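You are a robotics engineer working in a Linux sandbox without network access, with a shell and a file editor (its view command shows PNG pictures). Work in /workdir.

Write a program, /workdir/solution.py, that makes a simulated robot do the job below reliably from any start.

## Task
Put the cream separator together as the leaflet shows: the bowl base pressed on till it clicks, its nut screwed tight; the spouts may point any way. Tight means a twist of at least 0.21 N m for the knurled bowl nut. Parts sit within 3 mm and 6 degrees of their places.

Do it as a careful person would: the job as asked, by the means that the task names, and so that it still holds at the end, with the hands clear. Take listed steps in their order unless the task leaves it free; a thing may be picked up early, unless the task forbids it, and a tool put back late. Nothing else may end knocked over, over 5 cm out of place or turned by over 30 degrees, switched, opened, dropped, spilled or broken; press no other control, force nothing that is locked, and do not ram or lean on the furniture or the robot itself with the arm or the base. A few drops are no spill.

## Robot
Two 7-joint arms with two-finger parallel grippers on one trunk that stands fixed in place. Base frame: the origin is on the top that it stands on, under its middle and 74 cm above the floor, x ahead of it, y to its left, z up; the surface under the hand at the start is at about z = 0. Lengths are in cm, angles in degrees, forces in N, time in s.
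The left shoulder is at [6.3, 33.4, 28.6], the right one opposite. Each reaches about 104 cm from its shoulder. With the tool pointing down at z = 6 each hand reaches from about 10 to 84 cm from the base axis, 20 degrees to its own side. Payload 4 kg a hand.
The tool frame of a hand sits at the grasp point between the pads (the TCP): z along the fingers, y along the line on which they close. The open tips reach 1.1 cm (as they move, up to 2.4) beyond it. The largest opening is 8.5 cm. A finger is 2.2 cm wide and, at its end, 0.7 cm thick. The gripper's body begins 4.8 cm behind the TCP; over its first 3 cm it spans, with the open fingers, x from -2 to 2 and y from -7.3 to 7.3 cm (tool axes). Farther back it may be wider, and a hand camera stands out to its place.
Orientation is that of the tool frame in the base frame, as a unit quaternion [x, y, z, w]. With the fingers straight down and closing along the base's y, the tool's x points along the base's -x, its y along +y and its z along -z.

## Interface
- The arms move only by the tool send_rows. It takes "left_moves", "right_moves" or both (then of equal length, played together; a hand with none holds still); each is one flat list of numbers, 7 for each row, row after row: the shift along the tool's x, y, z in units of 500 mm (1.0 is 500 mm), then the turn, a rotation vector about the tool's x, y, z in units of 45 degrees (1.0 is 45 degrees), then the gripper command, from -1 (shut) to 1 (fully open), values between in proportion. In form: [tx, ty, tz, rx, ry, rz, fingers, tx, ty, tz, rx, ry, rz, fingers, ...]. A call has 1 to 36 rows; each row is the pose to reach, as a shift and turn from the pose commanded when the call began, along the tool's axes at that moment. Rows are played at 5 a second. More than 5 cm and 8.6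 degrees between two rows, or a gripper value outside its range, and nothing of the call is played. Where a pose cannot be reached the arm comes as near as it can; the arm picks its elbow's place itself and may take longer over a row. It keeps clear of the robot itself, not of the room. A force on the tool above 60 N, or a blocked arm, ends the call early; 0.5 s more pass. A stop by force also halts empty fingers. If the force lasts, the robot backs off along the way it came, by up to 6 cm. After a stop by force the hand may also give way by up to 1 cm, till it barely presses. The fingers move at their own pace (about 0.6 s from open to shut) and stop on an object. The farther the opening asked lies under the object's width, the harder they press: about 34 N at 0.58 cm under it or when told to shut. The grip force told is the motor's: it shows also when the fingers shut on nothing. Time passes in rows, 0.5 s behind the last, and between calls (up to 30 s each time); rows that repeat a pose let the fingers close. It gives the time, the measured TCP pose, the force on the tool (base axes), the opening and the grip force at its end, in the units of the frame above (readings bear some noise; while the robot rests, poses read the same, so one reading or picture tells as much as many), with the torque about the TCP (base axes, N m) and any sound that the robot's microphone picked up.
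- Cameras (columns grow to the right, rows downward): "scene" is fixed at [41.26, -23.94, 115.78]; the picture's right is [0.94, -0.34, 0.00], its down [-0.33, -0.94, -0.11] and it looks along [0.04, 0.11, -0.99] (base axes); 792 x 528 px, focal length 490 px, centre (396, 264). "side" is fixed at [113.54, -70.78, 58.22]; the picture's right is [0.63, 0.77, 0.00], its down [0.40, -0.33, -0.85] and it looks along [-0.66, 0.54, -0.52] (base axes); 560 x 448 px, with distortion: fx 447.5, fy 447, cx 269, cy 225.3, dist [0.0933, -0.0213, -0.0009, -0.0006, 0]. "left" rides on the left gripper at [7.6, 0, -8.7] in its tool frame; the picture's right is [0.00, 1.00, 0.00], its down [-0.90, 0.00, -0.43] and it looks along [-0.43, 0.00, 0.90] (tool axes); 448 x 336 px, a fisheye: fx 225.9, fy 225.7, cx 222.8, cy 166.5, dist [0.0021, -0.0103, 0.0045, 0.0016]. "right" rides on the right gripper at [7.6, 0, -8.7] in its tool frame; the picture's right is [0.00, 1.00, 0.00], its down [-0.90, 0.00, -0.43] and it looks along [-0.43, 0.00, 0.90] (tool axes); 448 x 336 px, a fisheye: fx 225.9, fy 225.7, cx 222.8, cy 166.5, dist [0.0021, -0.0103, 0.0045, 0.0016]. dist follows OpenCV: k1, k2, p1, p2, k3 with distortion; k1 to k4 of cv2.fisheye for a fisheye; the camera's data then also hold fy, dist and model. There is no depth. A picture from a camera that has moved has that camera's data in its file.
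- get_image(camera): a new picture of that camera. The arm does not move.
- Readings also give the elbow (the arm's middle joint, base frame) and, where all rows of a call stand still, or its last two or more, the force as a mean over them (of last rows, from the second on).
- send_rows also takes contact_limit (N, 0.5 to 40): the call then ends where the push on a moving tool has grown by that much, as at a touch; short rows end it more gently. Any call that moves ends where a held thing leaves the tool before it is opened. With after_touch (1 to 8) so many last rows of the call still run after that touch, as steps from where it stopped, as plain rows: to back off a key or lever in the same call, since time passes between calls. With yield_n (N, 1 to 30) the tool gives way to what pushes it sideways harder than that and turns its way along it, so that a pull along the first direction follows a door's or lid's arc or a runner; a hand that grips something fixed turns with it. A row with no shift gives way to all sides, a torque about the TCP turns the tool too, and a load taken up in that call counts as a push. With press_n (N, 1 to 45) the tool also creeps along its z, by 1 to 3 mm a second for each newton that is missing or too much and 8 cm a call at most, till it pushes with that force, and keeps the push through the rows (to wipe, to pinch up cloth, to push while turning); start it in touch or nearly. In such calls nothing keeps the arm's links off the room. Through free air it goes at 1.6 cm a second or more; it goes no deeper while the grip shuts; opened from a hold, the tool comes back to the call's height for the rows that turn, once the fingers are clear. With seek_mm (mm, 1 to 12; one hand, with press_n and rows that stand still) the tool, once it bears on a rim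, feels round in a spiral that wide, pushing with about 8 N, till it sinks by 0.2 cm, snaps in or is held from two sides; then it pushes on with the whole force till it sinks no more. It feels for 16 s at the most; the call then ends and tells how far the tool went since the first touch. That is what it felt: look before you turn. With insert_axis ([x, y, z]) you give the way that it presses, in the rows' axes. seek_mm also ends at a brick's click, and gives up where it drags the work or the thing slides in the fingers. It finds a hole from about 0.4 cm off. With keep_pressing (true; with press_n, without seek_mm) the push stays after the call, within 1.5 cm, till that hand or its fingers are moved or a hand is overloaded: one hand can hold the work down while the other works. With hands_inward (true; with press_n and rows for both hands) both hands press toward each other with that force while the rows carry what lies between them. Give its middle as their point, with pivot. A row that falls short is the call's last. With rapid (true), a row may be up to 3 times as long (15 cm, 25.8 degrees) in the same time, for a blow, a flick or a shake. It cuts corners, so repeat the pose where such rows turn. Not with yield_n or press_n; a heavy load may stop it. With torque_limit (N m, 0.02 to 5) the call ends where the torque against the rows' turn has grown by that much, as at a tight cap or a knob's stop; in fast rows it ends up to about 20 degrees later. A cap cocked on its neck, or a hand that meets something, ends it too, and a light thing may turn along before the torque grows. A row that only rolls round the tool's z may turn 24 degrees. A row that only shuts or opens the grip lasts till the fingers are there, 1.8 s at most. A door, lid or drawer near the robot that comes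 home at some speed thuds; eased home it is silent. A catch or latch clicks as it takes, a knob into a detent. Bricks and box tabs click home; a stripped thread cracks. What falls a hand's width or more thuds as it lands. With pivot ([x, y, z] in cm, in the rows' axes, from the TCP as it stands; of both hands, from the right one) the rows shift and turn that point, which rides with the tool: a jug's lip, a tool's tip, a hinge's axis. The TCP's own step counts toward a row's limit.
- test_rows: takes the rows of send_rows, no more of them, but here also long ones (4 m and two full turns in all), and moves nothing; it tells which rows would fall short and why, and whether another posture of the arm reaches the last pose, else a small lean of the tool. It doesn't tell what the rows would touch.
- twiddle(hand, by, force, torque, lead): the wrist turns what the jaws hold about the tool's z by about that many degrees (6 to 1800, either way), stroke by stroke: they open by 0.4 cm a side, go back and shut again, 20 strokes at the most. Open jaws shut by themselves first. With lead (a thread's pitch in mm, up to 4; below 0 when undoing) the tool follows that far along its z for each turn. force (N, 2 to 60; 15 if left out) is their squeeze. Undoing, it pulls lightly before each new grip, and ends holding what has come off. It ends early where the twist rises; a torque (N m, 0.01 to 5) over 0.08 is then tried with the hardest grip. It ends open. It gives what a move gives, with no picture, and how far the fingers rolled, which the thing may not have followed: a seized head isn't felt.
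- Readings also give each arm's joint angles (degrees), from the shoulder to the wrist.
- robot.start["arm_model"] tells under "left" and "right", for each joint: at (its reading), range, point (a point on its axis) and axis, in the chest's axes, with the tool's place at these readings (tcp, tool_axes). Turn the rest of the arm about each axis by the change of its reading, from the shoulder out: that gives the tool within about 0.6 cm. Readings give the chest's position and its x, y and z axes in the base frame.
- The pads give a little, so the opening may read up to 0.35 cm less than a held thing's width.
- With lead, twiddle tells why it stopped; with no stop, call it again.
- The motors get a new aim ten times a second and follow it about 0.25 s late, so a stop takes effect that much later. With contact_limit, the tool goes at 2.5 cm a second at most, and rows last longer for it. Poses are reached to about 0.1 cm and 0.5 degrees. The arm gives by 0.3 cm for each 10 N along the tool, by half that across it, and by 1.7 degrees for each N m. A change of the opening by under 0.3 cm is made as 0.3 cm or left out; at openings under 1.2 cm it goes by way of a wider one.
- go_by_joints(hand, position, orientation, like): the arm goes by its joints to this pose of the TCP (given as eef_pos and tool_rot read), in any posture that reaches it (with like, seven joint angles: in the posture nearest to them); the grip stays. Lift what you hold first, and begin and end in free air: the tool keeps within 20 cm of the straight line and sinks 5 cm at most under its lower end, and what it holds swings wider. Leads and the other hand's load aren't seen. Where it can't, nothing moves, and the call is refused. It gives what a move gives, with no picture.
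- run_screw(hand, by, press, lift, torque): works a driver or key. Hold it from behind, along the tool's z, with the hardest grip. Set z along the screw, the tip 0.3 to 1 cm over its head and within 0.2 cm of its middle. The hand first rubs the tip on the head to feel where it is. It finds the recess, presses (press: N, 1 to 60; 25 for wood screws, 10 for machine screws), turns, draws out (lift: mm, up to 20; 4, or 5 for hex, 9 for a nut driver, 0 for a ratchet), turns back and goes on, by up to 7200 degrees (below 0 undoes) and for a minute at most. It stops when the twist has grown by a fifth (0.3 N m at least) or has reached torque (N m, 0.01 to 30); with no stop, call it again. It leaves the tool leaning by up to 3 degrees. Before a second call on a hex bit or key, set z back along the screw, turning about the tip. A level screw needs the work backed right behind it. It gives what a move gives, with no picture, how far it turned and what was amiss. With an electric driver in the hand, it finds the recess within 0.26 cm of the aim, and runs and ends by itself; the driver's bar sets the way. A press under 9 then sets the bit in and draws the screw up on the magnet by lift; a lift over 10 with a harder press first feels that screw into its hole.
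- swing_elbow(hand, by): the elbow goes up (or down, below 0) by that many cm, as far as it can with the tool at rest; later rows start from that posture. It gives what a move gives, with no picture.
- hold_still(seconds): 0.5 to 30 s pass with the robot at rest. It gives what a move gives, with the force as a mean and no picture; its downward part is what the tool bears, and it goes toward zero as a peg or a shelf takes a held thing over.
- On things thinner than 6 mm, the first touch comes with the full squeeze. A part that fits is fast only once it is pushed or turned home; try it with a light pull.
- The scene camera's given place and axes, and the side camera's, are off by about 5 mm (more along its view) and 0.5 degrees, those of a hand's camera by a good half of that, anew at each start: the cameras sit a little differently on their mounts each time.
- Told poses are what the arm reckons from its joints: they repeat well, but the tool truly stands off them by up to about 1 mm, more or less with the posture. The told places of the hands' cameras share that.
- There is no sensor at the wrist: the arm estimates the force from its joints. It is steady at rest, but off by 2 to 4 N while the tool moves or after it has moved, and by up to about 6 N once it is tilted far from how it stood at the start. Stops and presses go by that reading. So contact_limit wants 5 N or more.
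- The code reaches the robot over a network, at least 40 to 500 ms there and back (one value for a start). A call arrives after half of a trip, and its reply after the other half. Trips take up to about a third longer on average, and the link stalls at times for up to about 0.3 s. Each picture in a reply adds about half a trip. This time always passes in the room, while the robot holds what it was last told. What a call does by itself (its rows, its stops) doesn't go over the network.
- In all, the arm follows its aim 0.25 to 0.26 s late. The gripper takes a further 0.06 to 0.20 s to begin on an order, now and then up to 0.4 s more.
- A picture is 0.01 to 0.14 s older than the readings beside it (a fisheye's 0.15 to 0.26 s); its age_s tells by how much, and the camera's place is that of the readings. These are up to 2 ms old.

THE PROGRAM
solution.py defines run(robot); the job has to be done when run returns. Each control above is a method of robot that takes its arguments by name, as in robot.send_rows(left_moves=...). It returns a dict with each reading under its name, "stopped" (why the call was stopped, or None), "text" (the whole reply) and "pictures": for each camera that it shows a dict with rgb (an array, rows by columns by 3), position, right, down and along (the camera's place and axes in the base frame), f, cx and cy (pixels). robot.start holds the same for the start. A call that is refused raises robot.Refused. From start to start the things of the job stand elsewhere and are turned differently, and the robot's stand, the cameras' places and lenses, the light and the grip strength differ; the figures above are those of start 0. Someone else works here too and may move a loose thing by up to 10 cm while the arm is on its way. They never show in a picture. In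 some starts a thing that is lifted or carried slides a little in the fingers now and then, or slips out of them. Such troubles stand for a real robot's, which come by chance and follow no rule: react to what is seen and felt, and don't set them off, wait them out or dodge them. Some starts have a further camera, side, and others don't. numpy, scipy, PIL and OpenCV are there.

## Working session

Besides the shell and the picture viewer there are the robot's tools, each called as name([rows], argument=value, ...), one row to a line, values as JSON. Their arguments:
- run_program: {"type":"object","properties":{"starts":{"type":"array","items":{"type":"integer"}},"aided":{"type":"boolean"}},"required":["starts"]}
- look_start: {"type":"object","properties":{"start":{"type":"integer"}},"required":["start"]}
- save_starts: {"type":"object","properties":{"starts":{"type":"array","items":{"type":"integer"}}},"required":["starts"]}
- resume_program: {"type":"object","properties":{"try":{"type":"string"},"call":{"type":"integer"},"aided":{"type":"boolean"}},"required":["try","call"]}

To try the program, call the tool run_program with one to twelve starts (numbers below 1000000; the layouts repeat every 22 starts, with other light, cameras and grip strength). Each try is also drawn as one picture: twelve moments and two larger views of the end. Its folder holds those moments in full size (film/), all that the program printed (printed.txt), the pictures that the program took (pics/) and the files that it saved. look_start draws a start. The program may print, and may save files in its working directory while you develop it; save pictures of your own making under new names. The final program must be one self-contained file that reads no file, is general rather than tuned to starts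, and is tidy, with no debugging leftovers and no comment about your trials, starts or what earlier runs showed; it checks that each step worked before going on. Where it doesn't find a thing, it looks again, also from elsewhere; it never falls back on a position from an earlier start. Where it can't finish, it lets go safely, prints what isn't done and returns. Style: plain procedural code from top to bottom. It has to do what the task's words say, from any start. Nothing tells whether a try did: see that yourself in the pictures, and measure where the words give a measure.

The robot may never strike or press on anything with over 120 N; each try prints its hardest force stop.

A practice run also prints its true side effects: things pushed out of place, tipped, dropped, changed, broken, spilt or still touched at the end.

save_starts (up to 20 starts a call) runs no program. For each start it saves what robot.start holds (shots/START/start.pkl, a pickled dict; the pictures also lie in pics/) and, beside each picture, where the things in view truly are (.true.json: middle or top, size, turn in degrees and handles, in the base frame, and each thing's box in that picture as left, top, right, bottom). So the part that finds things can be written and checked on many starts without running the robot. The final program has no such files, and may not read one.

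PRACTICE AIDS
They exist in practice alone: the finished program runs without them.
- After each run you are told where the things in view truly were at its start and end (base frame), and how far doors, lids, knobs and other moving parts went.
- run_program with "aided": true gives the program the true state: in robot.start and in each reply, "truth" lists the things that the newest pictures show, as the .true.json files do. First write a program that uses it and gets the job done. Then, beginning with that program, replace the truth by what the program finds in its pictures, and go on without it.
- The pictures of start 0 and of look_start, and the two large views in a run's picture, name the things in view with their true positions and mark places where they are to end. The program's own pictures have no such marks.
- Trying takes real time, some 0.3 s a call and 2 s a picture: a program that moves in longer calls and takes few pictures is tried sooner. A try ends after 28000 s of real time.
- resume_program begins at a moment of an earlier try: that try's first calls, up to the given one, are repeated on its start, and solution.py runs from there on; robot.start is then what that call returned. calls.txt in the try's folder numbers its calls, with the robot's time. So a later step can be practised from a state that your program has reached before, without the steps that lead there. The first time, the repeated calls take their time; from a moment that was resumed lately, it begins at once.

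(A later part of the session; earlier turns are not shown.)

```bash
cd /workdir; cat dev/p3_motion.py dev/p4_finding.py
```

```text
# ------------------------------------------------------------------ moving the arms
# A stance is the TCP's x, y, z, then the bearing of the camera's side of the hand, the lean
# of the fingers toward that side and their roll across it.

def stance(position, yaw, lean=0.0, roll=0.0):
    return np.array([*position, yaw, lean, roll], float)


def raised(pose, by):
    return pose + (0, 0, by, 0, 0, 0)


def at_height(pose, z):
    return raised(pose, z - pose[2])


def tool_axes(pose):
    level = np.column_stack([heading(pose[3]), heading(pose[3] - 90), -UP])
    return level @ turn_by([0, pose[4], 0]) @ turn_by([pose[5], 0, 0])


def other_hand(hand):
    return HANDS[hand == "left"]


def shoulder_of(job, hand):
    return np.add(job["arms"][hand]["point"][1], job["reading"]["chest position"])


def outward(job, hand, position):
    return bearing(position[:3] - shoulder_of(job, hand))


def gap_of(job, hand):
    return job["reading"][hand + "_finger_gap"]


def stance_of(position, axes, near):
    """The stance with these tool axes whose bearing is nearest to the given one."""
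    yaw, lean, roll = Rotation.from_matrix(axes * (1, -1, -1)).as_euler("ZYX", degrees=True)
    return stance(position, yaw + 360 * round((near - yaw) / 360), -lean, roll)


def measured(job, hand):
    """The hand's stance as read, its bearing counted the way that the wrist is wound."""
    reading = job["reading"]
    position = np.array(reading[hand + "_eef_pos"], float)
    axes = Rotation.from_quat(reading[hand + "_tool_rot"]).as_matrix()
    wrist = reading[hand + "_joint angles"][6] * (1 if hand == "right" else -1)
    upright = axes[2, 2] < -.8 or hand not in job["aim"]
    return stance_of(position, axes, outward(job, hand, position) + wrist if upright else job["aim"][hand][3])


def wrist_offset(job, hand, pose):
    """From the shoulder to the wrist at this stance, and how far that can be at most."""
    arm = job["arms"][hand]
    shoulder, elbow, wrist = (np.array(arm["point"][k]) for k in (1, 3, 5))
    point = pose[:3] - tool_axes(pose)[:, 2] * np.linalg.norm(wrist - arm["tcp"])
    return (point - shoulder_of(job, hand),
            np.linalg.norm(elbow - shoulder) + np.linalg.norm(wrist - elbow) - 1.5)


def reach_margin(job, hand, pose):
    """How far (cm) the wrist is from the inner and outer ends of the arm's reach."""
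    offset, full = wrist_offset(job, hand, pose)
    other = shoulder_of(job, other_hand(hand))
    room = min(apart(point, other) for point in (pose[:3], offset + shoulder_of(job, hand)))
    twist = 140 - abs(pose[3] - bearing(offset))
    span = np.linalg.norm(offset)
    return min(full - span, span - 24, np.hypot(*offset[:2]) - 21, room - 25, twist / 4)


def within_reach(job, hand, pose):
    """The stance, shifted level as far as the arm's reach makes it necessary."""
    offset, full = wrist_offset(job, hand, pose)
    radius = np.hypot(*offset[:2])
    allowed = np.clip(radius, 21, np.sqrt(max(full ** 2 - offset[2] ** 2, 25 ** 2)))
    return pose + (*(offset[:2] * (allowed / radius - 1)), 0, 0, 0, 0)


def tilted_to_reach(job, hand, pose):
    """The stance, with the fingers tilted toward or from the shoulder if only that reaches it."""
    way = np.radians(outward(job, hand, pose) - pose[3])
    choices = [pose + (0, 0, 0, 0, tilt * np.cos(way), tilt * np.sin(way)) for tilt in (0, 8, -8, 15, -15, 22, 30)]
    return max(choices, key=lambda choice: min(reach_margin(job, hand, choice), 1))


def note(job, reading):
    job["reading"] = reading
    job["clicked"] |= any(sound in reading["text"] for sound in ("snap", "click"))
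    return reading["stopped"]


def rows_from(start, poses, gap):
    axes = tool_axes(start)
    grip = float(np.clip(2 * gap / FULL_OPENING - 1, -1, 1))
    rows = []
    for pose in poses:
        turn = Rotation.from_matrix(axes.T @ tool_axes(pose)).as_rotvec(degrees=True)
        rows += [*((pose[:3] - start[:3]) @ axes / 50), *(turn / 45), grip]
    return [float(number) for number in rows]


def path_between(start, end, step):
    """Stances from start to end, at most step cm apart, easing in and out."""
    turn = np.abs(end[3:] - start[3:]).sum()
    length = max(np.linalg.norm(end[:3] - start[:3]) / step, turn / 8)
    if length < .01:
        return []
    if length <= 2:
        paces = np.ones(int(np.ceil(length)))
    else:
        paces = np.r_[.5, np.ones(int(np.ceil(length - 1))), .5]
    return [start + (end - start) * share for share in np.cumsum(paces) / paces.sum()]


def move(job, hand, *waypoints, step=4.0, rest=0, **options):
    """Move through the waypoints. Gives why the hand stopped short, or None."""
    poses, last = [], job["aim"][hand]
    for waypoint in waypoints:
        poses += path_between(last, waypoint, step)
        last = waypoint
    poses += [last] * max(rest, not poses)
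    while poses:
        start = job["aim"][hand]
        count = min(36, len(poses))
        while abs(poses[count - 1][3] - start[3]) > 160:
            count -= 1
        rows = rows_from(start, poses[:count], job["opening"][hand])
        stopped = note(job, job["robot"].send_rows(**{hand + "_moves": rows}, **options))
        end, poses, now = poses[count - 1], poses[count:], measured(job, hand)
        miss = np.abs(now - end)
        if not stopped and "out of reach" in job["reading"]["text"] and miss[:3].max() > .25:
            stopped = "fell short"
        if stopped or "press_n" in options or miss[:3].max() > .8 or miss[3:].max() > 3:
            plumb = np.abs(end - start)[[0, 1, 3, 4, 5]].max() < .01 and "seek_mm" not in options
            job["aim"][hand] = at_height(end, now[2]) if plumb and miss[:2].max() < .5 else now
            return stopped or (None if "press_n" in options else "fell short")
        if "contact_limit" in options or np.linalg.norm((end - start)[:3]) < 2:
            job["aim"][hand] = end
        else:
            job["aim"][hand] = end + (now - end) * np.where(miss > (.15, .15, .15, .6, .6, .6), 1, .25)
    return None


def feel_to(job, hand, target, step=.5):
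    """Go straight to the target unless something is in the way. Tells if it got there."""
    for _ in range(4):
        before = job["aim"][hand]
        stopped = move(job, hand, target, step=step, contact_limit=7)
        if not stopped:
            return True
        if np.linalg.norm((job["aim"][hand] - before)[:3]) < .12 or "left the tool" in stopped:
            break
        step = min(step, .15)
    return False


def lower(job, hand, z, step=.5):
    return feel_to(job, hand, at_height(job["aim"][hand], z), step)


def set_opening(job, hand, gap):
    job["opening"][hand] = gap
    return move(job, hand, rest=2)


def take_view(job, camera):
    return view_from(job, camera, job["robot"].get_image(camera=camera)["pictures"][camera])


def view_from(job, camera, picture):
    if camera not in job["balance"]:
        job["balance"][camera] = white_balance(picture["rgb"])
    mount = job["mount"].get(camera, np.zeros(6))
    if camera not in HANDS:
        return make_view(picture, job["balance"][camera], mount)
    now = measured(job, camera)
    return make_view(picture, job["balance"][camera], mount, (now[:3], tool_axes(now)),
                     gap_of(job, camera))


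# ------------------------------------------------------------------ keeping clear of things

def distance_table(kind):
    """Distance to the part over radius 0..20 and height -15..40, 10 cells to the cm."""
    shape = SHAPES[kind]
    if "distance" not in shape:
        mask = np.ones((550, 200), np.uint8)
        cv2.fillPoly(mask, [np.round((np.array(shape["outline"]) + (0, 15)) * 10).astype(np.int32)], 0)
        shape["distance"] = ndimage.distance_transform_edt(mask) / 10
    return shape["distance"]


def clearance(points, solids):
    least = 10.0
    for kind, (foot, axis) in solids:
        height = (points - foot) @ axis
        radius = np.sqrt(np.maximum(((points - foot) ** 2).sum(-1) - height ** 2, 0))
        cells = np.clip(height * 10 + 150.5, 0, 549), np.clip(radius * 10 + .5, 0, 199)
        least = min(least, distance_table(kind)[cells[0].astype(int), cells[1].astype(int)].min())
    return least


def hand_points(pose, gap):
    """Points on the gripper, its camera and the wrist at this stance."""
    boxes = [*gripper_boxes(gap), ((3, -2.5, -12), (10, 2.5, -6.5))]
    points = [box_points(low, high, 1.5) for low, high in boxes]
    points += [circle(4.8, z, 14) for z in np.arange(-34, -7, 2.0)]
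    return pose[:3] + np.vstack(points) @ tool_axes(pose).T


def solids_of(thing):
    solids = [(thing["kind"], thing["pose"])]
    if "pipe" in thing:
        way = heading(thing["pipe"])
        solids.append(("pipe", (thing["pose"][0] + 5.4 * way + PIPE_HEIGHT[thing["kind"]] * UP, way)))
    return solids


def stack_solids(job):
    return [solid for thing in job["stack"] for solid in solids_of(thing)]


def known_solids(job, but=None):
    return [solid for thing in job["stack"] + job["loose"] if thing is not but for solid in solids_of(thing)]


def obstacles(job, but=None):
    posts = [np.zeros(3)] + [shoulder_of(job, hand) * (1, 1, 0) for hand in HANDS]
    return known_solids(job, but) + job["pegs"] + [("post", (foot, UP)) for foot in posts]


def stack_top(job):
    return max((thing["pose"][0][2] + size_of(thing["kind"])[1] for thing in job["stack"]), default=0)


def clear_height(points, pose, solids):
    """How high the TCP must be at this stance for these points of the tool to be over everything."""
    cloud = pose[:3] + points @ tool_axes(pose).T
    lift = 1.2 - cloud[:, 2].min()
    for kind, (foot, axis) in solids:
        tilt = np.hypot(*axis[:2])
        for radius, height in SHAPES[kind]["outline"]:
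            centre = foot + axis * height
            near = np.hypot(*(cloud - centre)[:, :2].T) < radius + 2.3 + tilt
            if near.any():
                lift = max(lift, centre[2] + radius * tilt + 1.2 - cloud[near, 2].min())
    return pose[2] + lift


def travel(job, hand, target, load=None, but=None):
    """Bring the hand and its load (points of the tool) to the target, rising only where it must."""
    start, solids = job["aim"][hand], known_solids(job, but) + job["pegs"]
    gap = max(gap_of(job, hand), job["opening"][hand])
    points = (hand_points(start, gap)[::3] - start[:3]) @ tool_axes(start)
    if load is not None:
        points = np.vstack([points, load])
    legs = max(np.linalg.norm((target - start)[:2]) / 3.8, np.abs(target - start)[3:].sum() / 7.9)
    stops = [start + (target - start) * share for share in np.linspace(0, 1, int(legs) + 2)]
    heights = [max(start[2], clear_height(points, within_reach(job, hand, stop), solids)) for stop in stops]
    heights = np.maximum.accumulate(np.maximum(heights, heights[1:] + [target[2]]))
    for index in range(len(stops) - 2, 0, -1):
        heights[index] = max(heights[index], heights[index + 1] - 6)
    route = [within_reach(job, hand, at_height(stop, z)) for stop, z in zip(stops, heights)]
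    return move(job, hand, *route, within_reach(job, hand, target), rest=1)


# ------------------------------------------------------------------ finding things

def around(point, radius):
    x, y = round(float(point[0])), round(float(point[1]))
    return x - radius, x + radius, y - radius, y + radius


def housing_of(job):
    return job["stack"][0]["pose"][0]


def park(job, hand):
    """Take the hand up and out to its own side, where it is in nobody's way."""
    side = 1 if hand == "left" else -1
    home = stance(shoulder_of(job, hand) * (1, 1, 0) + 46 * heading(32 * side) + 39 * UP, 32 * side)
    for _ in range(3):
        start = job["aim"][hand]
        if np.linalg.norm(start - home) < 3:
            break
        lifted = [at_height(start, max(start[2], z)) for z in (stack_top(job) + 4, 36)]
        move(job, hand, *(within_reach(job, hand, pose) for pose in lifted), home)


def unwind(job, hand):
    """Put the arm into its plain posture, elbow up, if it has wound itself far from that."""
    side = 1 if hand == "right" else -1
    joints = job["reading"][hand + "_joint angles"]
    if abs(joints[2]) < 90 and abs(joints[0] - side * outward(job, hand, job["aim"][hand])) < 90:
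        return
    park(job, hand)
    pose = job["aim"][hand]
    offset, full = wrist_offset(job, hand, pose)
    bend = 2 * np.degrees(np.arccos(min(np.linalg.norm(offset) / (full + 1.5), 1)))
    pitch = angle_between(unit(offset), UP) - bend / 2
    like = [side * bearing(offset), pitch, 0, bend, 0, 180 - pitch - bend, side * (pose[3] - bearing(offset))]
    try:
        note(job, job["robot"].go_by_joints(
            hand=hand, position=pose[:3].tolist(), like=[float(angle) for angle in like],
            orientation=Rotation.from_matrix(tool_axes(pose)).as_quat().tolist()))
    except job["robot"].Refused:
        return
    job["aim"][hand] = measured(job, hand)


def take_turn(job, hand):
    """Let this hand work, with the other out of the way."""
    park(job, other_hand(hand))
    job["hand"] = hand
    unwind(job, hand)


def look_from(job, hand, pose):
    """A picture from this stance, or from above it where something is in the way."""
    job["opening"][hand] = FULL_OPENING
    points = (hand_points(pose, FULL_OPENING)[::3] - pose[:3]) @ tool_axes(pose)
    pose = at_height(pose, max(pose[2], clear_height(points, pose, known_solids(job)) + 1))
    travel(job, hand, tilted_to_reach(job, hand, pose))
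    return take_view(job, hand)


def look_over(job, point, height, hands):
    """Pictures of a place from three sides, by the hand that reaches it best."""
    above = point * (1, 1, 0) + height * UP
    hand = max(hands, key=lambda hand: (min(reach_margin(job, hand, stance(above, outward(job, hand, above))), 8)
                                        + 3 * (hand == job["hand"])))
    take_turn(job, hand)
    yaw = outward(job, hand, above)
    return [look_from(job, hand, stance(above - 3 * heading(yaw) + 8 * heading(yaw + turn), yaw))
            for turn in (180, 60, -60)]


def find_housing(views):
    found = [result for view in views for result in find_standing(view, "housing", WHOLE_TABLE, 0)]
    pose, match = max(found, key=lambda result: result[1], default=(None, 0))
    return pose[0] if match > .5 else None


def seen_edges(view, kind, pose):
    points, tangents = visible_edges(view, kind, pose)
    frame = frame_of(pose[1])
    pixels, normals = pixels_and_normals(view, pose[0] + points @ frame.T, tangents @ frame.T)
    offsets, weights = nearest_edges(view, pixels, normals, 1.5)
    return points, pixels + offsets[:, None] * normals, normals, weights


def calibrate(job, hand):
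    """Learn how the hand's camera sits and where the spindle is, from views round the housing."""
    take_turn(job, hand)
    views, edges, housing = [], [], housing_of(job)
    for turn, z, back in ((0, 25, 5), (-90, 17, 5), (-100, 13, 0), (0, 12, 0), (100, 13, 0), (90, 17, 5)):
        yaw = outward(job, hand, housing) + turn
        view = look_from(job, hand, stance(housing + z * UP - back * heading(yaw), yaw))
        for rough, _ in find_standing(view, "housing", around(housing, 14), 0, count=1):
            pose, match = search_pose([view], "housing", rough, [(.4, .2)] * 2 + [(.9, .3)] + [(0, 1)] * 3,
                                      (1, 1, 1, 2, 2, 0), pivot=6)
            if match > .5:
                views.append(view)
                edges.append(seen_edges(view, "housing", pose))
                housing = rough[0] if len(views) == 1 else housing
    if len(views) < 4:
        return

    def misfit(x):
        errors = [x[:6] / .35]
        for view, (points, pixels, normals, weights) in zip(views, edges):
            remount(view, x[:6])
            errors.append(((project(view, points + (*x[6:], 0)) - pixels) * normals).sum(1) * weights)
        return np.concatenate(errors)

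    best = least_squares(misfit, np.r_[np.zeros(6), housing[:2]], loss="cauchy", f_scale=.6).x
    job["mount"][hand], job["centre"][hand] = best[:6], np.r_[best[6:], 0]
    job["stack"][0]["pose"] = job["centre"][hand], UP
    log('calibrated', hand, len(views), best)


def pipe_bearing(views, kind, pose):
    """Which way a spout's pipe points."""
    angles, scores = np.arange(-180, 180, 4), 0
    colour = SHAPES[kind]["paint"][0][2]
    for view in views:
        spots = np.array([[pose[0] + radius * heading(angle) + PIPE_HEIGHT[kind] * UP
                           for radius in (8.5, 9.5, 10.5, 11.3)] for angle in angles])
        scores = scores + sample(colour_map(view, colour), project(view, spots)).mean(1)
    return float(angles[np.argmax(ndimage.gaussian_filter1d(scores, 1, mode="wrap"))])


def shown(view, kind, pose, others=()):
    """Whether enough of the part would be in this picture to judge it."""
    radius, height = SHAPES[kind]["rings"][0]
    spots = pose[0] + circle(radius + .1, height + .1, 16) @ frame_of(pose[1]).T
    return in_sight(view, spots, others).mean() > .7


def overlap(kind, pose, things):
    """Whether a part standing here would take the room of one of these things."""
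    return pose[0][2] < 5 and any(
        apart(pose[0], thing["pose"][0]) < .8 * (size_of(kind)[0] + size_of(thing["kind"])[0]) for thing in things)


def survey(job, views):
    """List the loose parts that the views agree on, the likeliest first."""
    stack, guesses, area = solids_of(job["stack"][0]), [], around(housing_of(job), 60)
    for view in views:
        if "found" not in view:
            view["found"] = {kind: find_standing(view, kind, area, RACK_HEIGHT.get(kind, 0), count=ORDER.count(kind) + 3)
                             for kind in PARTS}
            view["maps"].clear()
    for kind in PARTS:
        places = []
        for view in views:
            for pose, match in view["found"][kind]:
                if match > .4 and all(apart(pose[0], other[0]) > 1.2 for other in places):
                    places.append(pose)
        for pose in places:
            fits = [(view, fit_pose([view], kind, pose, LEVEL)) for view in views if shown(view, kind, pose, stack)]
            best = sorted(match_of([view], kind, fit, stack) for view, fit in fits)[-3:]
            guesses.append({"kind": kind, "pose": pose, "match": sum(best) / (len(best) + .3)})
    racked = [guess["pose"][0] for guess in guesses if guess["kind"] == "disc" and guess["match"] > .5]
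    for guess in guesses:
        if guess["kind"] == "disc" and all(abs(apart(guess["pose"][0], foot) - PEG_SPACING) > .7 for foot in racked):
            guess["match"] *= .7
    found = []
    for guess in sorted(guesses, key=lambda guess: -guess["match"] - .012 * size_of(guess["kind"])[0]):
        kind = guess["kind"]
        wanted = sum(other["kind"] == kind for other in found) < ORDER.count(kind)
        if wanted and guess["match"] > .42 and not overlap(kind, guess["pose"], found + job["stack"]):
            if kind in PIPE_HEIGHT:
                guess["pipe"] = pipe_bearing(views, kind, guess["pose"])
            found.append(guess)
    job["loose"] = found
    job["pegs"] = [("peg", (thing["pose"][0] * (1, 1, 0), UP)) for thing in found if thing["kind"] == "disc"]
    log('survey', len(found), [(t['kind'], t['pose'][0][:2].round(1).tolist(), round(t['match'], 2)) for t in found])


def table_ends(job):
    """The middles of the two groups of parts, on either side of the housing."""
    offsets = [(thing["pose"][0] - housing_of(job)) * (1, 1, 0) for thing in job["loose"]]
    way = np.linalg.svd(offsets + [(0, 30, 0)])[2][0]
    groups = [[24 * side] + [offset for offset in offsets if offset @ side > 0] for side in (way, -way)]
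    return [housing_of(job) + np.mean(group, 0) for group in groups]


def get_bearings(job):
    """Find the housing and the parts, and calibrate the hands' cameras. Tells if that worked."""
    views = [view_from(job, camera, picture) for camera, picture in job["reading"]["pictures"].items()]
    for hand in HANDS:
        park(job, hand)
    views.insert(0, take_view(job, "scene"))
    housing = find_housing(views)
    for y in (0, -25, 25):
        if housing is None:
            housing = find_housing(look_over(job, np.array([42.0, y, 0]), 34, HANDS))
    if housing is None:
        return False
    job["stack"].append({"kind": "housing", "pose": (housing, UP)})
    survey(job, views)
    for hand in HANDS * 2:
        if hand not in job["centre"]:
            calibrate(job, hand)
    if not job["centre"]:
        return False
    views = views[:1]
    job["ends"] = table_ends(job)
    for point in job["ends"]:
        views = look_over(job, point, 32, job["centre"]) + views
    survey(job, views)
    if len(job["loose"]) < len(ORDER):
        survey(job, look_over(job, housing, 32, job["centre"]) + views)
    return True


def spot(job, view, thing, radius):
    """Look for a standing part within radius of where it was, and note where it is."""
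    kind, foot = thing["kind"], thing["pose"][0]
    others = [other for other in job["loose"] + job["stack"][:1] if other is not thing]
    found = [search_pose([view], kind, thing["pose"], [(.8, .2)] * 2 + [(0, 1)] * 4, LEVEL)]
    if found[0][1] < .68:
        found += [(pose, match - .05) for pose, match in find_standing(view, kind, around(foot, radius + 9), foot[2], .2, 8)]
    log('spot', kind, foot, [(p[0], round(m, 2)) for p, m in found[:3]])
    found = [(pose, match) for pose, match in found
             if match > .5 and apart(pose[0], foot) < radius and not overlap(kind, pose, others)]
    if found:
        thing["pose"] = max(found, key=lambda result: result[1])[0]
        if kind in PIPE_HEIGHT:
            thing["pipe"] = pipe_bearing([view], kind, thing["pose"])
    return bool(found)


def check_neighbours(job, view, thing):
    """Follow any other part in this picture that has been moved."""
    for other in job["loose"]:
        kind, pose = other["kind"], other["pose"]
        if other is not thing and not other.get("fallen") and apart(pose[0], view["eye"]) < 25:
            hiding = [solid for solid in known_solids(job, other) if solid[0] != "disc"]
            if shown(view, kind, pose, hiding) and match_of([view], kind, fit_pose([view], kind, pose, LEVEL)) < .4:
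                spot(job, view, other, 11)


def on_spindle(job, pose):
    return apart(pose[0], housing_of(job)) < .45 and pose[0][2] > 5 and angle_between(pose[1], UP) < 6


def settled(job, kind, pose):
    """The pose, set square if the part stands on the spindle, the table, the board or the rack, else None."""
    if on_spindle(job, pose):
        return housing_of(job) + pose[0][2] * UP, UP
    levels = [0, BOARD_HEIGHT, RACK_HEIGHT.get(kind, 0)]
    level = min(levels, key=lambda level: abs(level - pose[0][2]))
    if angle_between(pose[1], UP) < 4 and abs(level - pose[0][2]) < .35:
        return np.r_[pose[0][:2], level], UP
    return None


def likeliest_pose(job, views, thing, area):
    """Where in the area these views show the part best, in whatever way it lies, and the match."""
    kind, known = thing["kind"], known_solids(job, thing)

    def neighbours(place):
        return [(other, pose) for other, pose in known if apart(pose[0], place) < 9 + size_of(other)[0]]

    def judged(pose):
        points = surface_points(kind, pose)
        twin = any(other == kind and np.linalg.norm(pose[0] - foot) < 1 for other, (foot, _) in known)
        borne = points[:, 2].min() < RACK_HEIGHT["disc"] + .5 or clearance(points, known + job["pegs"]) < 1
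        if twin or not borne or points[:, 2].min() < -.7:
            return pose, 0.0
        match = match_of(views, kind, pose, neighbours(pose[0]))
        grey = SHAPES[kind]["paint"][0][2] == "steel"
        return pose, match * (stands_out(views, kind, pose, known) ** .5 if grey else 1)

    others = [other for other in job["loose"] + job["stack"][:1] if other is not thing]
    results = [(thing["pose"], 0.0)]
    for level in {0, RACK_HEIGHT.get(kind, 0)}:
        for view in views:
            for pose, match in find_standing(view, kind, area, level, count=6):
                if match > .45 and not overlap(kind, pose, others):
                    for _ in range(2):
                        pose = fit_pose(views, kind, pose, ANY_WAY, others=neighbours(pose[0]))
                    results.append(judged(pose))
    places = list(coloured_places(views, kind, area, max(9, stack_top(job) + 3), known, 7))
    if apart(thing["pose"][0], housing_of(job)) < 8:
        heights = np.arange(stack_top(job), PARTS[kind]["seat"] - 2, -2.5) + size_of(kind)[1] * .45
        places[2:2] = [housing_of(job) + height * UP for height in heights]
    for place in places:
        if max(match for _, match in results) < .68:
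            results.append(judged(find_fallen(views, kind, place, neighbours(place))[0]))
    log('likeliest', kind, [(p[0], p[1], round(m, 2)) for p, m in sorted(results, key=lambda r: -r[1])[:3]])
    return max(results, key=lambda result: result[1])


def find_again(job, thing):
    """Look for a part that isn't where it was: round that place, then over the whole table."""
    kind = thing["kind"]
    places = [(thing["pose"][0], 20, 20), (housing_of(job), 32, 30)] + [(end, 32, 30) for end in job["ends"]]
    for point, height, radius in places:
        views = look_over(job, point, height, job["centre"])
        pose, match = likeliest_pose(job, views, thing, around(point, radius))
        if match > .42 and (height > 20 or apart(pose[0], point) > 7):
            views = look_over(job, pose[0], 20, job["centre"])
            pose, match = likeliest_pose(job, views, thing, around(pose[0], 8))
        if match > .5:
            if kind == "nut" and pose[1][2] < 0:
                pose = pose[0] + size_of(kind)[1] * pose[1], -pose[1]
            standing = settled(job, kind, pose)
            thing.update(pose=standing or pose, fallen=standing is None, views=views)
            if kind in PIPE_HEIGHT:
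                thing["pipe"] = pipe_bearing(views, kind, pose)
            return True
    return False
```

```bash
cd /workdir; cat dev/instr.py dev/build.sh dev/e0.py dev/e6.py dev/plan.py tmp/lg.sh; ls runs/018_start15 | head -100
```

```text
import pickle, time, copy
np.set_printoptions(suppress=True, precision=2, linewidth=400)
LOG = open("log.txt", "a")
def log(*a): print(*a, file=LOG, flush=True)
DEV = dict(n=0, tag='cal')
_note = note
def note(job, r):
    DEV['n']+=1
    s=_note(job, r)
    h=DEV.get('mover') or job['hand']
    extra=[l for l in r['text'].split('\n') if not l.startswith(('left_','right_','time_s','chest','left joints','right joints','truth'))]
    extra=[e.replace("the force on the tool changed by as much as was asked; the commanded pose now lies on the row's line, as far along as the tool got",'touch') for e in extra]
    log('  #%d t=%.1f %s'%(DEV['n'],r['time_s'],h[0]), measured(job,h),'F',r[h+'_force'],'T',r[h+'_wrist_torque'],'gap',r[h+'_finger_gap'],r[h+'_gripper_force'],'J',np.round(r[h+'_joint angles']).astype(int),extra or '')
    return s
_move = move
def move(job, hand, *a, **k):
    DEV['mover']=hand
    s=_move(job, hand, *a, **k)
    if s=='fell short': log('  SHORT', hand, a[-1] if a else '')
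    return s
def slim(things): return [{k:v for k,v in t.items() if k!='views'} for t in things]
def take_view(job, camera):
    r = job["robot"].get_image(camera=camera); DEV['n']+=1
    v = view_from(job, camera, r["pictures"][camera]); DEV['truth']=r.get('truth')
    pickle.dump(dict(pic=r['pictures'][camera],tool=v['tool'],gap=gap_of(job,camera) if camera in HANDS else None,balance=job['balance'][camera],mount=job['mount'].get(camera,np.zeros(6)),truth=r.get('truth'),stack=slim(job['stack']),loose=slim(job['loose']),centre=job['centre'],pegs=job['pegs']),open('v%03d_%s_%s.pkl'%(DEV['n'],camera,DEV['tag'].replace(' ','')),'wb'))
    if r.get('truth') and camera in HANDS and v['tool'] is not None and job['opening'][camera]<.1:
        t,R=v['tool']
        near=min(r['truth'],key=lambda x:np.linalg.norm(np.array(x['centre'])-t))
        log('   true in tool',near['name'],(np.array(near['centre'])-t)@R,'tilt',near['tilt'],near['centre'])
    return v
_fit_part = fit_part
def fit_part(job, kind):
    DEV['tag']=kind; DEV['job']=job
    return _fit_part(job, kind)
_run = run
def run(robot):
    try: _run(robot)
    except Exception:
        import traceback; log(traceback.format_exc()); print('CRASH')
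    job = DEV.get('job')
    if job:
        DEV['tag']='end'; take_view(job,'scene')
        log('END', [t['kind'] for t in job['stack']][-1], len(job['stack'])-1, 'cpu %.0f' % time.process_time(), 'rss', __import__('resource').getrusage(0).ru_maxrss//1000)
_check_hold = check_hold
def check_hold(job, hand, kind, hold):
    new = _check_hold(job, hand, kind, hold)
    pickle.dump(dict(kind=kind,hold=hold,new=new,grip=job['grip'][hand],view='v%03d_%s_%s.pkl'%(DEV['n'],hand,DEV['tag'].replace(' ',''))),open('h%03d.pkl'%DEV['n'],'wb'))
    return new
#!/bin/sh
cd /workdir; cat dev/p[0-9]_*.py dev/instr.py dev/$1 > solution.py; python3 -c "import ast;ast.parse(open('/workdir/solution.py').read())"


# forced drops (development only)
import os
START = int(os.getcwd().split('start')[-1]) if 'start' in os.getcwd() else 0
exec(open('/workdir/dev/plan.py').read())
PLAN = PLANS.get(START, {})
RNG = np.random.default_rng(START + PLAN.get('seed', 0))
class Dropper:
    def __init__(self, robot): self.__dict__['r'] = robot
    def __getattr__(self, name): return getattr(self.r, name)
    def send_rows(self, **k):
        key = next(n for n in k if n.endswith('_moves'))
        if DEV.get('armed') and len(k[key]) > 7 * 5:
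            rows = np.array(k[key]).reshape(-1, 7); width = DEV.pop('armed')
            at = min(int(RNG.integers(*PLAN.get('rows', (1, 9)))), len(rows) - 3)
            rows = rows[:at + 3]; rows[at:, 6] = min(2 * (width + .9) / 8.5 - 1, 1)
            self.r.send_rows(**{key: rows.ravel().tolist()})
            r = self.r.send_rows(**{key: [0, 0, 0, 0, 0, 0, -1] * 4}); DEV['n'] += 1
            r['stopped'] = 'the held thing left the tool'
            log('FORCED DROP', DEV['tag'], 'row', at)
            return r
        return self.r.send_rows(**k)
_carry = carry
def carry(job, hand, thing, hold, target):
    if thing['kind'] in PLAN.get('drop', ()) and not thing.get('dropped'):
        thing['dropped'] = True; DEV['armed'] = job['grip'][hand]['width']
    return _carry(job, hand, thing, hold, target)
_fit2 = fit_part
def fit_part(job, kind):
    if PLAN.get('stop') == kind: return False
    before = list(job['loose'])
    ok = _fit2(job, kind)
    if not ok and kind in PLAN.get('drop', ()):
        log('LOST', kind); job['loose'] = [t for t in job['loose'] if not t.get('dropped')]
        return kind in ('disc', 'float', 'tap plug')
    return ok
_run2 = run
def run(robot): _run2(Dropper(robot))
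DISC = dict(drop=['disc'], stop='necked disc')
REST = dict(drop=['base','distributor','necked disc','hood','nut','skim spout','cream spout','float chamber','float','tank','tap plug'])
PLANS = {18: DISC, 19: DISC, 20: REST, 21: REST, 17: DISC}
#!/bin/sh
# compact log view
grep -v "^TEST\|^{'" | sed "s/array//g; s/ T \[[^]]*\]//; s/  */ /g; s/stopped in row \([0-9]*\) ([a-z]* hand): /row\1 /; s/; the commanded pose is now the measured one//" | cut -c1-${1:-190}
calls.txt
film
film.png
h054.pkl
h075.pkl
h097.pkl
h118.pkl
h139.pkl
h160.pkl
h181.pkl
h202.pkl
h223.pkl
h261.pkl
h306.pkl
h328.pkl
h355.pkl
h377.pkl
h398.pkl
h419.pkl
h439.pkl
h476.pkl
log.txt
pics
printed.txt
solution.py
v004_scene_cal.pkl
v006_left_cal.pkl
v008_left_cal.pkl
v010_left_cal.pkl
v012_left_cal.pkl
v014_left_cal.pkl
v016_left_cal.pkl
v019_right_cal.pkl
v021_right_cal.pkl
v023_right_cal.pkl
v025_right_cal.pkl
v027_right_cal.pkl
v029_right_cal.pkl
v031_right_cal.pkl
v033_right_cal.pkl
v035_right_cal.pkl
v038_left_cal.pkl
v040_left_cal.pkl
v042_left_cal.pkl
v044_left_base.pkl
v046_left_base.pkl
v051_left_base.pkl
v054_left_base.pkl
v063_left_base.pkl
v065_left_distributor.pkl
v067_left_distributor.pkl
v072_left_distributor.pkl
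v075_left_distributor.pkl
v085_left_distributor.pkl
v087_left_disc.pkl
v089_left_disc.pkl
v094_left_disc.pkl
v097_left_disc.pkl
v106_left_disc.pkl
v108_left_disc.pkl
v110_left_disc.pkl
v115_left_disc.pkl
v118_left_disc.pkl
v127_left_disc.pkl
v129_left_disc.pkl
v131_left_disc.pkl
v136_left_disc.pkl
v139_left_disc.pkl
v148_left_disc.pkl
v150_left_disc.pkl
v152_left_disc.pkl
v157_left_disc.pkl
v160_left_disc.pkl
v169_left_disc.pkl
v171_left_disc.pkl
v173_left_disc.pkl
v178_left_disc.pkl
v181_left_disc.pkl
v190_left_disc.pkl
v192_left_disc.pkl
v194_left_disc.pkl
v199_left_disc.pkl
v202_left_disc.pkl
v211_left_disc.pkl
v213_left_disc.pkl
v215_left_disc.pkl
v220_left_disc.pkl
v223_left_disc.pkl
v232_left_disc.pkl
v234_left_neckeddisc.pkl
v236_left_neckeddisc.pkl
v241_left_neckeddisc.pkl
v245_left_neckeddisc.pkl
v247_left_neckeddisc.pkl
v249_left_neckeddisc.pkl
v251_left_neckeddisc.pkl
v253_left_neckeddisc.pkl
v258_left_neckeddisc.pkl
v261_left_neckeddisc.pkl
v271_left_neckeddisc.pkl
```

```bash
cd /workdir; grep -n "== fit\|seated\|down \|tighten\|likeliest\|gripped" runs/018_start15/log.txt | tmp/lg.sh 200 | sed -n 30,100p; grep -n "== fit cream" runs/018_start15/log.txt; cat runs/018_start15/printed.txt | head -60
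```

```text
239:gripped disc [46.84 -7.82 2.62] [46.87 -7.86 2.62] [0. 0. 1.] 0.87 gap 5.44
250:down disc 0 False (([41.09, 29.99, 11.28]), ([-0., -0., 1.])) rest 11.3
254:seated disc 1 [ 0.01 -0.06 -0.06] tilt 0.6 match 0.77
255:== fit disc 0
267:gripped disc [54.42 -7.85 2.62] [54.41 -7.82 2.62] [0. 0. 1.] 0.83 gap 5.5
278:down disc 0 False (([41.1 , 29.9 , 11.86]), ([0., 0., 1.])) rest 11.799999999999999
282:seated disc 1 [ 0.02 -0.04 -0.06] tilt 0.5 match 0.72
283:== fit necked disc 0
295:gripped necked disc [33.5 -3.47 0. ] [33.52 -3.44 0. ] [0. 0. 1.] 0.74 gap 2.69
298:== fit necked disc 1
302:likeliest necked disc [(([34.69, -2.71, -0.15]), ([0. , 0.01, 1. ]), 0.76), (([34.69, -2.71, -0.15]), ([0. , 0.01, 1. ]), 0.76), (([34.69, -2.71, -0.15]), ([0. , 0.01, 1. ]), 0.76)]
314:gripped necked disc [34.68 -2.69 0. ] [34.7 -2.73 0. ] [0. 0. 1.] 0.73 gap 2.69
326:down necked disc 0 False (([41.16, 29.91, 11.31]), ([-0., 0., 1.])) rest 11.35
330:seated necked disc 1 [ 0.04 -0.08 0.04] tilt 0.3 match 0.72
331:== fit hood 0
343:gripped hood [ 32.24 -13.25 0. ] [ 32.28 -13.22 0. ] [0. 0. 1.] 0.89 gap 3.49
346:== fit hood 1
350:likeliest hood [(([33.72, -3.01, -0.05]), ([-0. , -0.01, 1. ]), 0.81), (([33.72, -3.01, -0.05]), ([-0. , -0.01, 1. ]), 0.81), (([22.05, 19.97, 0.68]), ([-0.01, -0.04, 1. ]), 0.07)]
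354:likeliest hood [(([33.72, -3.01, -0.05]), ([ 0., -0., 1.]), 0.81), (([33.72, -3.01, -0.05]), ([ 0., -0., 1.]), 0.81), (([33.72, -3.01, -0.05]), ([ 0., -0., 1.]), 0.81)]
366:gripped hood [33.72 -3.02 0. ] [33.77 -3.03 0. ] [0. 0. 1.] 0.89 gap 3.58
378:down hood 0 False (([41.16, 30.01, 7.72]), ([ 0., -0., 1.])) rest 7.7
382:seated hood 1 [ 0.01 -0.06 -0.06] tilt 0.4 match 0.76
383:== fit nut 0
395:gripped nut [58.83 29.47 0. ] [58.85 29.39 0. ] [0. 0. 1.] 0.85 gap 2.59
405:down nut 0 False (([41.1 , 30. , 16.71]), ([ 0., -0., 1.])) rest 16.7
413:tighten the twist at the wrist rose to the torque asked for 2183.0 1.2100000000000009 1.2100000000000009 1.2300000000000004
417:seated nut 1 [-0.02 -0.02 -0.06] tilt 0.8 match 0.71
418:== fit skim spout 0
430:gripped skim spout [52.32 44.84 0. ] [52.35 44.81 0. ] [0. 0. 1.] 0.77 gap 0.48
442:down skim spout 0 False (([41.09, 29.94, 5.62]), ([0., 0., 1.])) rest 5.62
446:seated skim spout 1 [0.15 0.04 0.06] tilt 0.3 match 0.86
447:== fit cream spout 0
459:gripped cream spout [53.29 66.42 0. ] [53.31 66.35 0. ] [0. 0. 1.] 0.8 gap 0.51
470:down cream spout 0 False (([41.13, 29.93, 12.38]), ([-0., 0., 1.])) rest 12.42
474:seated cream spout 1 [0.09 0.09 0.02] tilt 0.1 match 0.82
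475:== fit float chamber 0
487:gripped float chamber [30.18 40.15 0. ] [30.23 40.19 0. ] [0. 0. 1.] 0.83 gap 0.38
498:down float chamber 0 False (([41.06, 29.99, 16.64]), ([0., 0., 1.])) rest 16.62
502:seated float chamber 1 [-0.02 0.03 0.01] tilt 0.2 match 0.85
503:== fit float 0
515:gripped float [55.45 22.99 0. ] [55.44 23.04 0. ] [0. 0. 1.] 0.77 gap 1.34
525:down float 0 False (([41.13, 29.98, 17.51]), ([-0.01, -0. , 1. ])) rest 17.5
529:seated float 1 [ 0. 0.03 -0.09] tilt 1.0 match 0.79
530:== fit tank 0
542:gripped tank [34.14 69.36 0. ] [34.13 69.39 0. ] [0. 0. 1.] 0.48 gap 2.4
552:down tank 0 False (([41.17, 29.97, 19.45]), ([-0., -0., 1.])) rest 19.42
556:seated tank 1 [ 0.1 -0.1 0.02] tilt 0.5 match 0.70
557:== fit tap plug 0
569:gripped tap plug [46.83 14.68 1.4 ] [46.88 14.69 1.4 ] [0. 0. 1.] 0.71 gap 2.21
572:== fit tap plug 1
576:likeliest tap plug [(([46.83, 14.83, 1.3 ]), ([-0. , -0.01, 1. ]), 0.66), (([46.83, 14.83, 1.3 ]), ([-0. , -0.01, 1. ]), 0.66), (([46.84, 14.83, 1.3 ]), ([-0. , -0.01, 1. ]), 0.66)]
588:gripped tap plug [46.86 14.73 1.4 ] [46.9 14.71 1.4 ] [0. 0. 1.] 0.74 gap 2.21
598:down tap plug 0 False (([41.08, 29.91, 20.76]), ([0. , 0.01, 1. ])) rest 20.4
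602:seated tap plug 1 [-0.05 0.02 0.42] tilt 0.5 match 0.50
447:== fit cream spout 0
The separator is put together.
```

View /workdir/runs/018_start15/film.png

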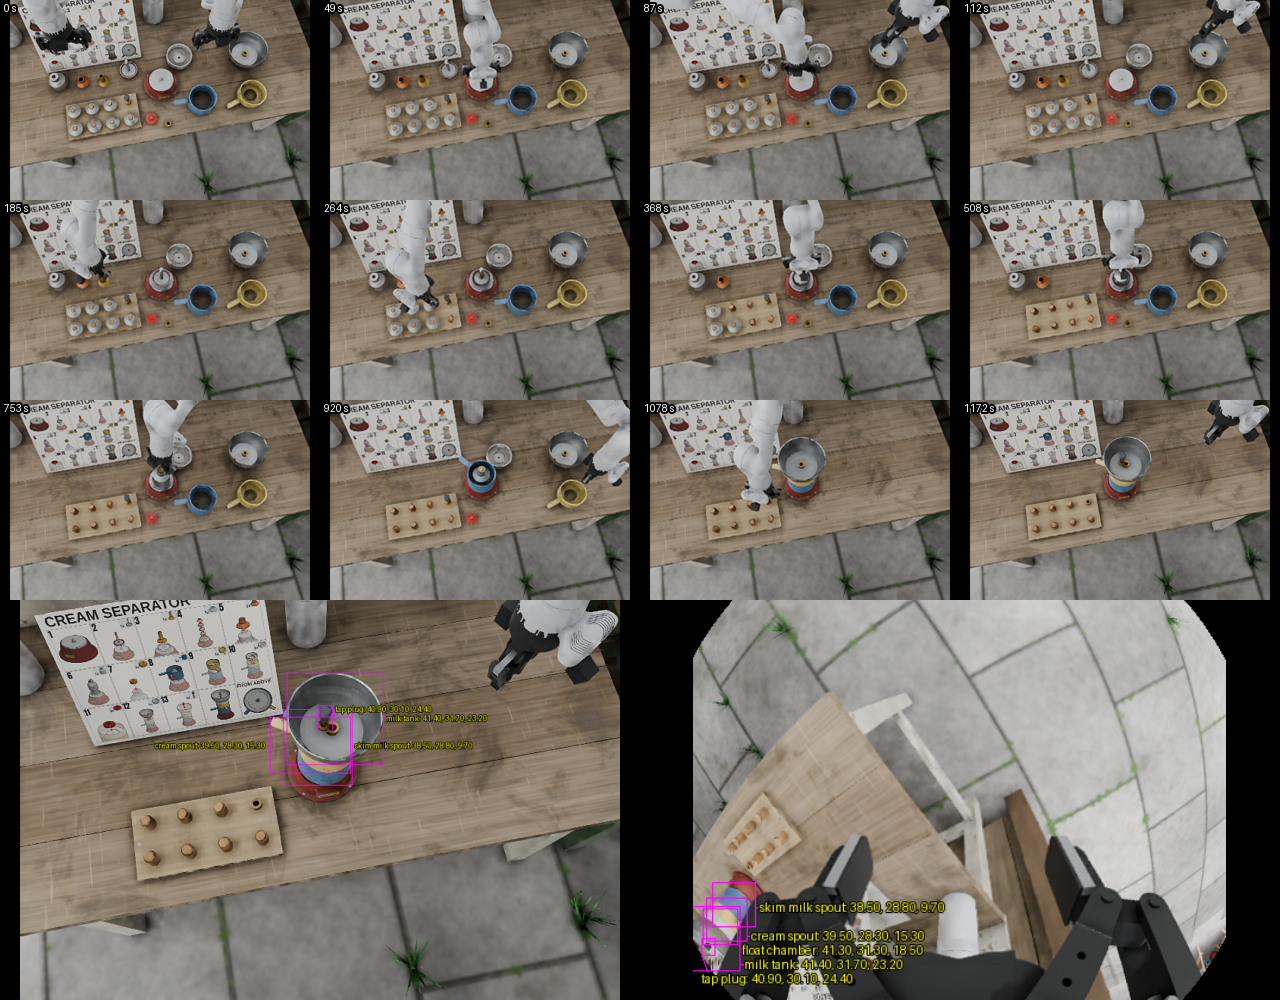

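```bash
cd /workdir; sed -n 550,610p runs/018_start15/log.txt | tmp/lg.sh 230
```

```text
 #442 t=1062.8 l [41.22 29.91 22.92 -5.84 0.12 -0.11] F [-0.5, -1.6, 1.4] gap 2.24 36.8 J [-15 13 -24 109 6 60 -6] 
 #443 t=1064.6 l [41.22 29.9 22.89 -5.84 0.23 -0.1 ] F [-0.3, -1.7, 0.0] gap 2.24 36.8 J [-15 13 -24 109 6 60 -6] ['row4 touch']
down tank 0 False (([41.17, 29.97, 19.45]), ([-0., -0., 1.])) rest 19.42
 #444 t=1066.2 l [41.24 29.91 22.92 -5.84 0.23 -0.1 ] F [-0.4, -1.4, 1.9] gap 3.97 0.2 J [-15 13 -24 109 6 60 -6] 
 #445 t=1067.7 l [41.19 29.9 25.88 -5.84 0.34 0.02] F [0.2, -0.8, -0.3] gap 4.0 0.1 J [-16 11 -24 105 5 65 -4] 
 #446 t=1069.7 l [41.19 29.87 30.06 -5.84 0.23 -0.1 ] F [0.2, -2.0, -1.3] gap 4.0 0.1 J [-16 8 -24 100 4 73 -3] 
seated tank 1 [ 0.1 -0.1 0.02] tilt 0.5 match 0.70
== fit tap plug 0
plan tap plug left [-24.75 0. 0. ] 5.9
 #448 t=1074.4 l [ 46.75 14.75 15.71 -24.71 -0. 0. ] F [-0.3, -0.2, 2.3] gap 3.68 0.0 J [ 5 31 -28 99 17 54 -15] 
spot tap plug [46.74 14.78 1.4 ] [(([46.82, 14.69, 1.4 ]), 0.65), (([46.82, 14.69, 1.4 ]), 0.6), (([32.84, 8.34, 1.4 ]), 0.19)]
plan tap plug left [-24.81 0. 0. ] 5.9
 #450 t=1078.0 l [ 46.81 14.68 11.9 -24.6 -0. 0. ] F [-1.0, -0.8, 0.5] gap 3.68 0.1 J [ 7 34 -26 101 19 48 -17] 
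spot tap plug [46.82 14.69 1.4 ] [(([46.83, 14.68, 1.4 ]), 0.71)]
 #452 t=1080.0 l [ 46.81 14.67 11.92 -24.6 0.11 0.02] F [-0.8, -0.7, 0.5] gap 3.68 0.1 J [ 7 34 -26 102 19 48 -17] 
 #453 t=1082.0 l [ 46.78 14.67 10.31 -24.71 -0. 0. ] F [1.0, -1.8, 1.6] gap 3.68 0.0 J [ 7 36 -25 102 20 46 -17] 
 #454 t=1084.6 l [ 46.81 14.7 8.99 -24.6 0.11 0.02] F [-1.0, -1.4, 2.5] gap 3.68 0.1 J [ 8 37 -24 103 21 44 -18] 
 #455 t=1086.3 l [ 46.82 14.69 9.02 -24.6 0.11 0.02] F [-0.9, -1.7, 2.6] gap 2.21 36.5 J [ 8 37 -24 103 21 44 -18] 
 true in tool tap plug [-0.12 0.04 3.92] tilt 0 [46.7, 14.7, 5.1]
gripped tap plug [46.83 14.68 1.4 ] [46.88 14.69 1.4 ] [0. 0. 1.] 0.71 gap 2.21
 #457 t=1089.0 l [ 46.88 14.7 11.48 -24.6 0.11 0.02] F [-0.8, 0.2, -0.2] gap 1.22 2.7 J [ 7 35 -25 102 19 48 -17] 
 #458 t=1089.9 l [ 46.87 14.67 11.54 -24.6 0.11 0.02] F [-1.0, 0.3, 0.0] gap 0.0 29.5 J [ 7 35 -25 102 19 48 -17] ['row1 the held thing left the tool']
== fit tap plug 1
 #459 t=1092.7 l [ 36.88 19.17 27.94 -24.96 0.45 0.1 ] F [2.7, -4.3, 2.4] gap 8.51 0.0 J [ -3 8 -30 105 4 68 -4] 
 #461 t=1095.8 l [ 50.74 20.61 20.65 -24.71 -0.09 -0.14] F [0.0, -0.5, 0.9] gap 8.51 0.0 J [ -2 29 -26 91 14 64 -3] 
 #463 t=1098.9 l [ 44.89 8. 19.98 -24.71 -0.09 -0.14] F [0.0, -1.6, 1.1] gap 8.51 0.0 J [ 15 29 -27 92 14 62 -21] 
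likeliest tap plug [(([46.83, 14.83, 1.3 ]), ([-0. , -0.01, 1. ]), 0.66), (([46.83, 14.83, 1.3 ]), ([-0. , -0.01, 1. ]), 0.66), (([46.84, 14.83, 1.3 ]), ([-0. , -0.01, 1. ]), 0.66)]
plan tap plug left [-24.65 0. 0. ] 5.9
 #465 t=1131.5 l [ 46.83 14.85 15.67 -24.82 -0.14 0.09] F [-1.6, -1.8, 1.1] gap 3.71 0.0 J [ 6 31 -26 99 16 54 -14] 
spot tap plug [46.83 14.83 1.4 ] [(([46.85, 14.71, 1.4 ]), 0.65), (([46.85, 14.71, 1.4 ]), 0.6), (([32.86, 8.27, 1.4 ]), 0.17)]
plan tap plug left [-24.77 0. 0. ] 5.9
 #467 t=1135.1 l [ 46.86 14.73 11.91 -24.82 -0.14 0.09] F [-0.7, -0.5, 1.8] gap 3.71 0.0 J [ 8 34 -24 101 18 49 -16] 
spot tap plug [46.85 14.71 1.4 ] [(([46.86, 14.73, 1.4 ]), 0.68), (([46.86, 14.73, 1.4 ]), 0.63), (([54.09, 8.99, 1.4 ]), 0.09)]
 #469 t=1137.4 l [ 46.86 14.75 11.93 -24.82 -0.14 0.09] F [-0.7, -0.5, 1.8] gap 3.71 0.1 J [ 8 34 -24 101 18 49 -16] 
 #470 t=1139.4 l [ 46.86 14.8 10.24 -24.82 -0.14 0.09] F [-0.7, -0.2, 2.8] gap 3.71 0.0 J [ 8 36 -23 102 19 46 -16] 
 #471 t=1142.0 l [ 46.88 14.7 8.94 -24.82 -0.14 0.09] F [0.4, -0.4, 4.0] gap 3.71 0.0 J [ 9 37 -23 103 20 44 -17] 
 #472 t=1143.9 l [ 46.9 14.7 8.96 -24.82 -0.14 0.09] F [0.5, -0.8, 4.0] gap 2.21 37.2 J [ 9 37 -23 103 20 44 -17] 
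 true in tool tap plug [-0.21 -0. 3.86] tilt 0 [46.7, 14.8, 5.1]
gripped tap plug [46.86 14.73 1.4 ] [46.9 14.71 1.4 ] [0. 0. 1.] 0.74 gap 2.21
 #474 t=1146.5 l [ 46.86 14.73 11.52 -24.71 -0.14 0.09] F [1.0, -0.5, -0.8] gap 2.21 37.5 J [ 8 34 -24 102 18 48 -16] 
 #475 t=1150.5 l [41.12 30.03 37.23 -5.84 -0.12 0.11] F [0.0, -2.0, 0.0] gap 2.21 37.0 J [-13 6 -20 88 2 86 -1] 
 true in tool tap plug [-0.11 0.05 3.93] tilt 0 [41.0, 30.0, 33.3]
steady tap plug [-0.08 0.04 0.01] match 0.82
hold tap plug (([0.01, 0. , 7.56]), ([-0., -0., -1.])) shift [-0.01 0.03 0.01] turn 0.6 match 0.82
 #477 t=1153.6 l [41.14 29.97 34.83 -5.84 -0.23 0.1 ] F [-1.4, -1.0, 0.8] gap 2.21 36.6 J [-13 7 -20 92 2 82 -2] 
 #478 t=1157.0 l [41.16 29.91 29.4 -5.84 -0.23 0.1 ] F [-0.3, -1.3, 0.6] gap 2.21 37.2 J [-13 9 -20 100 3 72 -3] 
 #479 t=1159.8 l [41.06 29.92 28.33 -5.85 -0.11 -0.12] F [-0.3, -4.0, 0.7] gap 2.21 37.3 J [-13 9 -20 102 3 70 -3] 
 #480 t=1161.8 l [41.1 29.96 28.32 -5.85 -0.21 -0.35] F [-0.3, -3.2, 1.2] gap 2.21 36.7 J [-13 9 -20 102 3 70 -2] ['row5 touch']
down tap plug 0 False (([41.08, 29.91, 20.76]), ([0. , 0.01, 1. ])) rest 20.4
 #481 t=1163.4 l [41.09 29.95 28.31 -5.85 -0.22 -0.24] F [-0.1, -2.6, 0.7] gap 3.78 0.0 J [-13 9 -20 102 3 70 -2] 
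 #482 t=1164.8 l [41.09 29.97 31.36 -5.85 -0.1 -0.35] F [-0.2, -0.8, -0.5] gap 3.78 0.0 J [-13 8 -20 98 2 75 -2] 
 #483 t=1166.0 l [41.08 29.95 31.31 -5.85 -0.22 -0.24] F [-0.2, -0.6, -0.4] gap 3.78 0.0 J [-13 8 -20 98 2 75 -2] 
seated tap plug 1 [-0.05 0.02 0.42] tilt 0.5 match 0.50
 #485 t=1171.3 l [45.04 57.87 39.02 32.16 0.08 -0.14] F [0.6, -0.2, -0.3] gap 3.78 0.1 J [-33 21 0 66 0 94 0] 
END tap plug 18 cpu 129 rss 339
```

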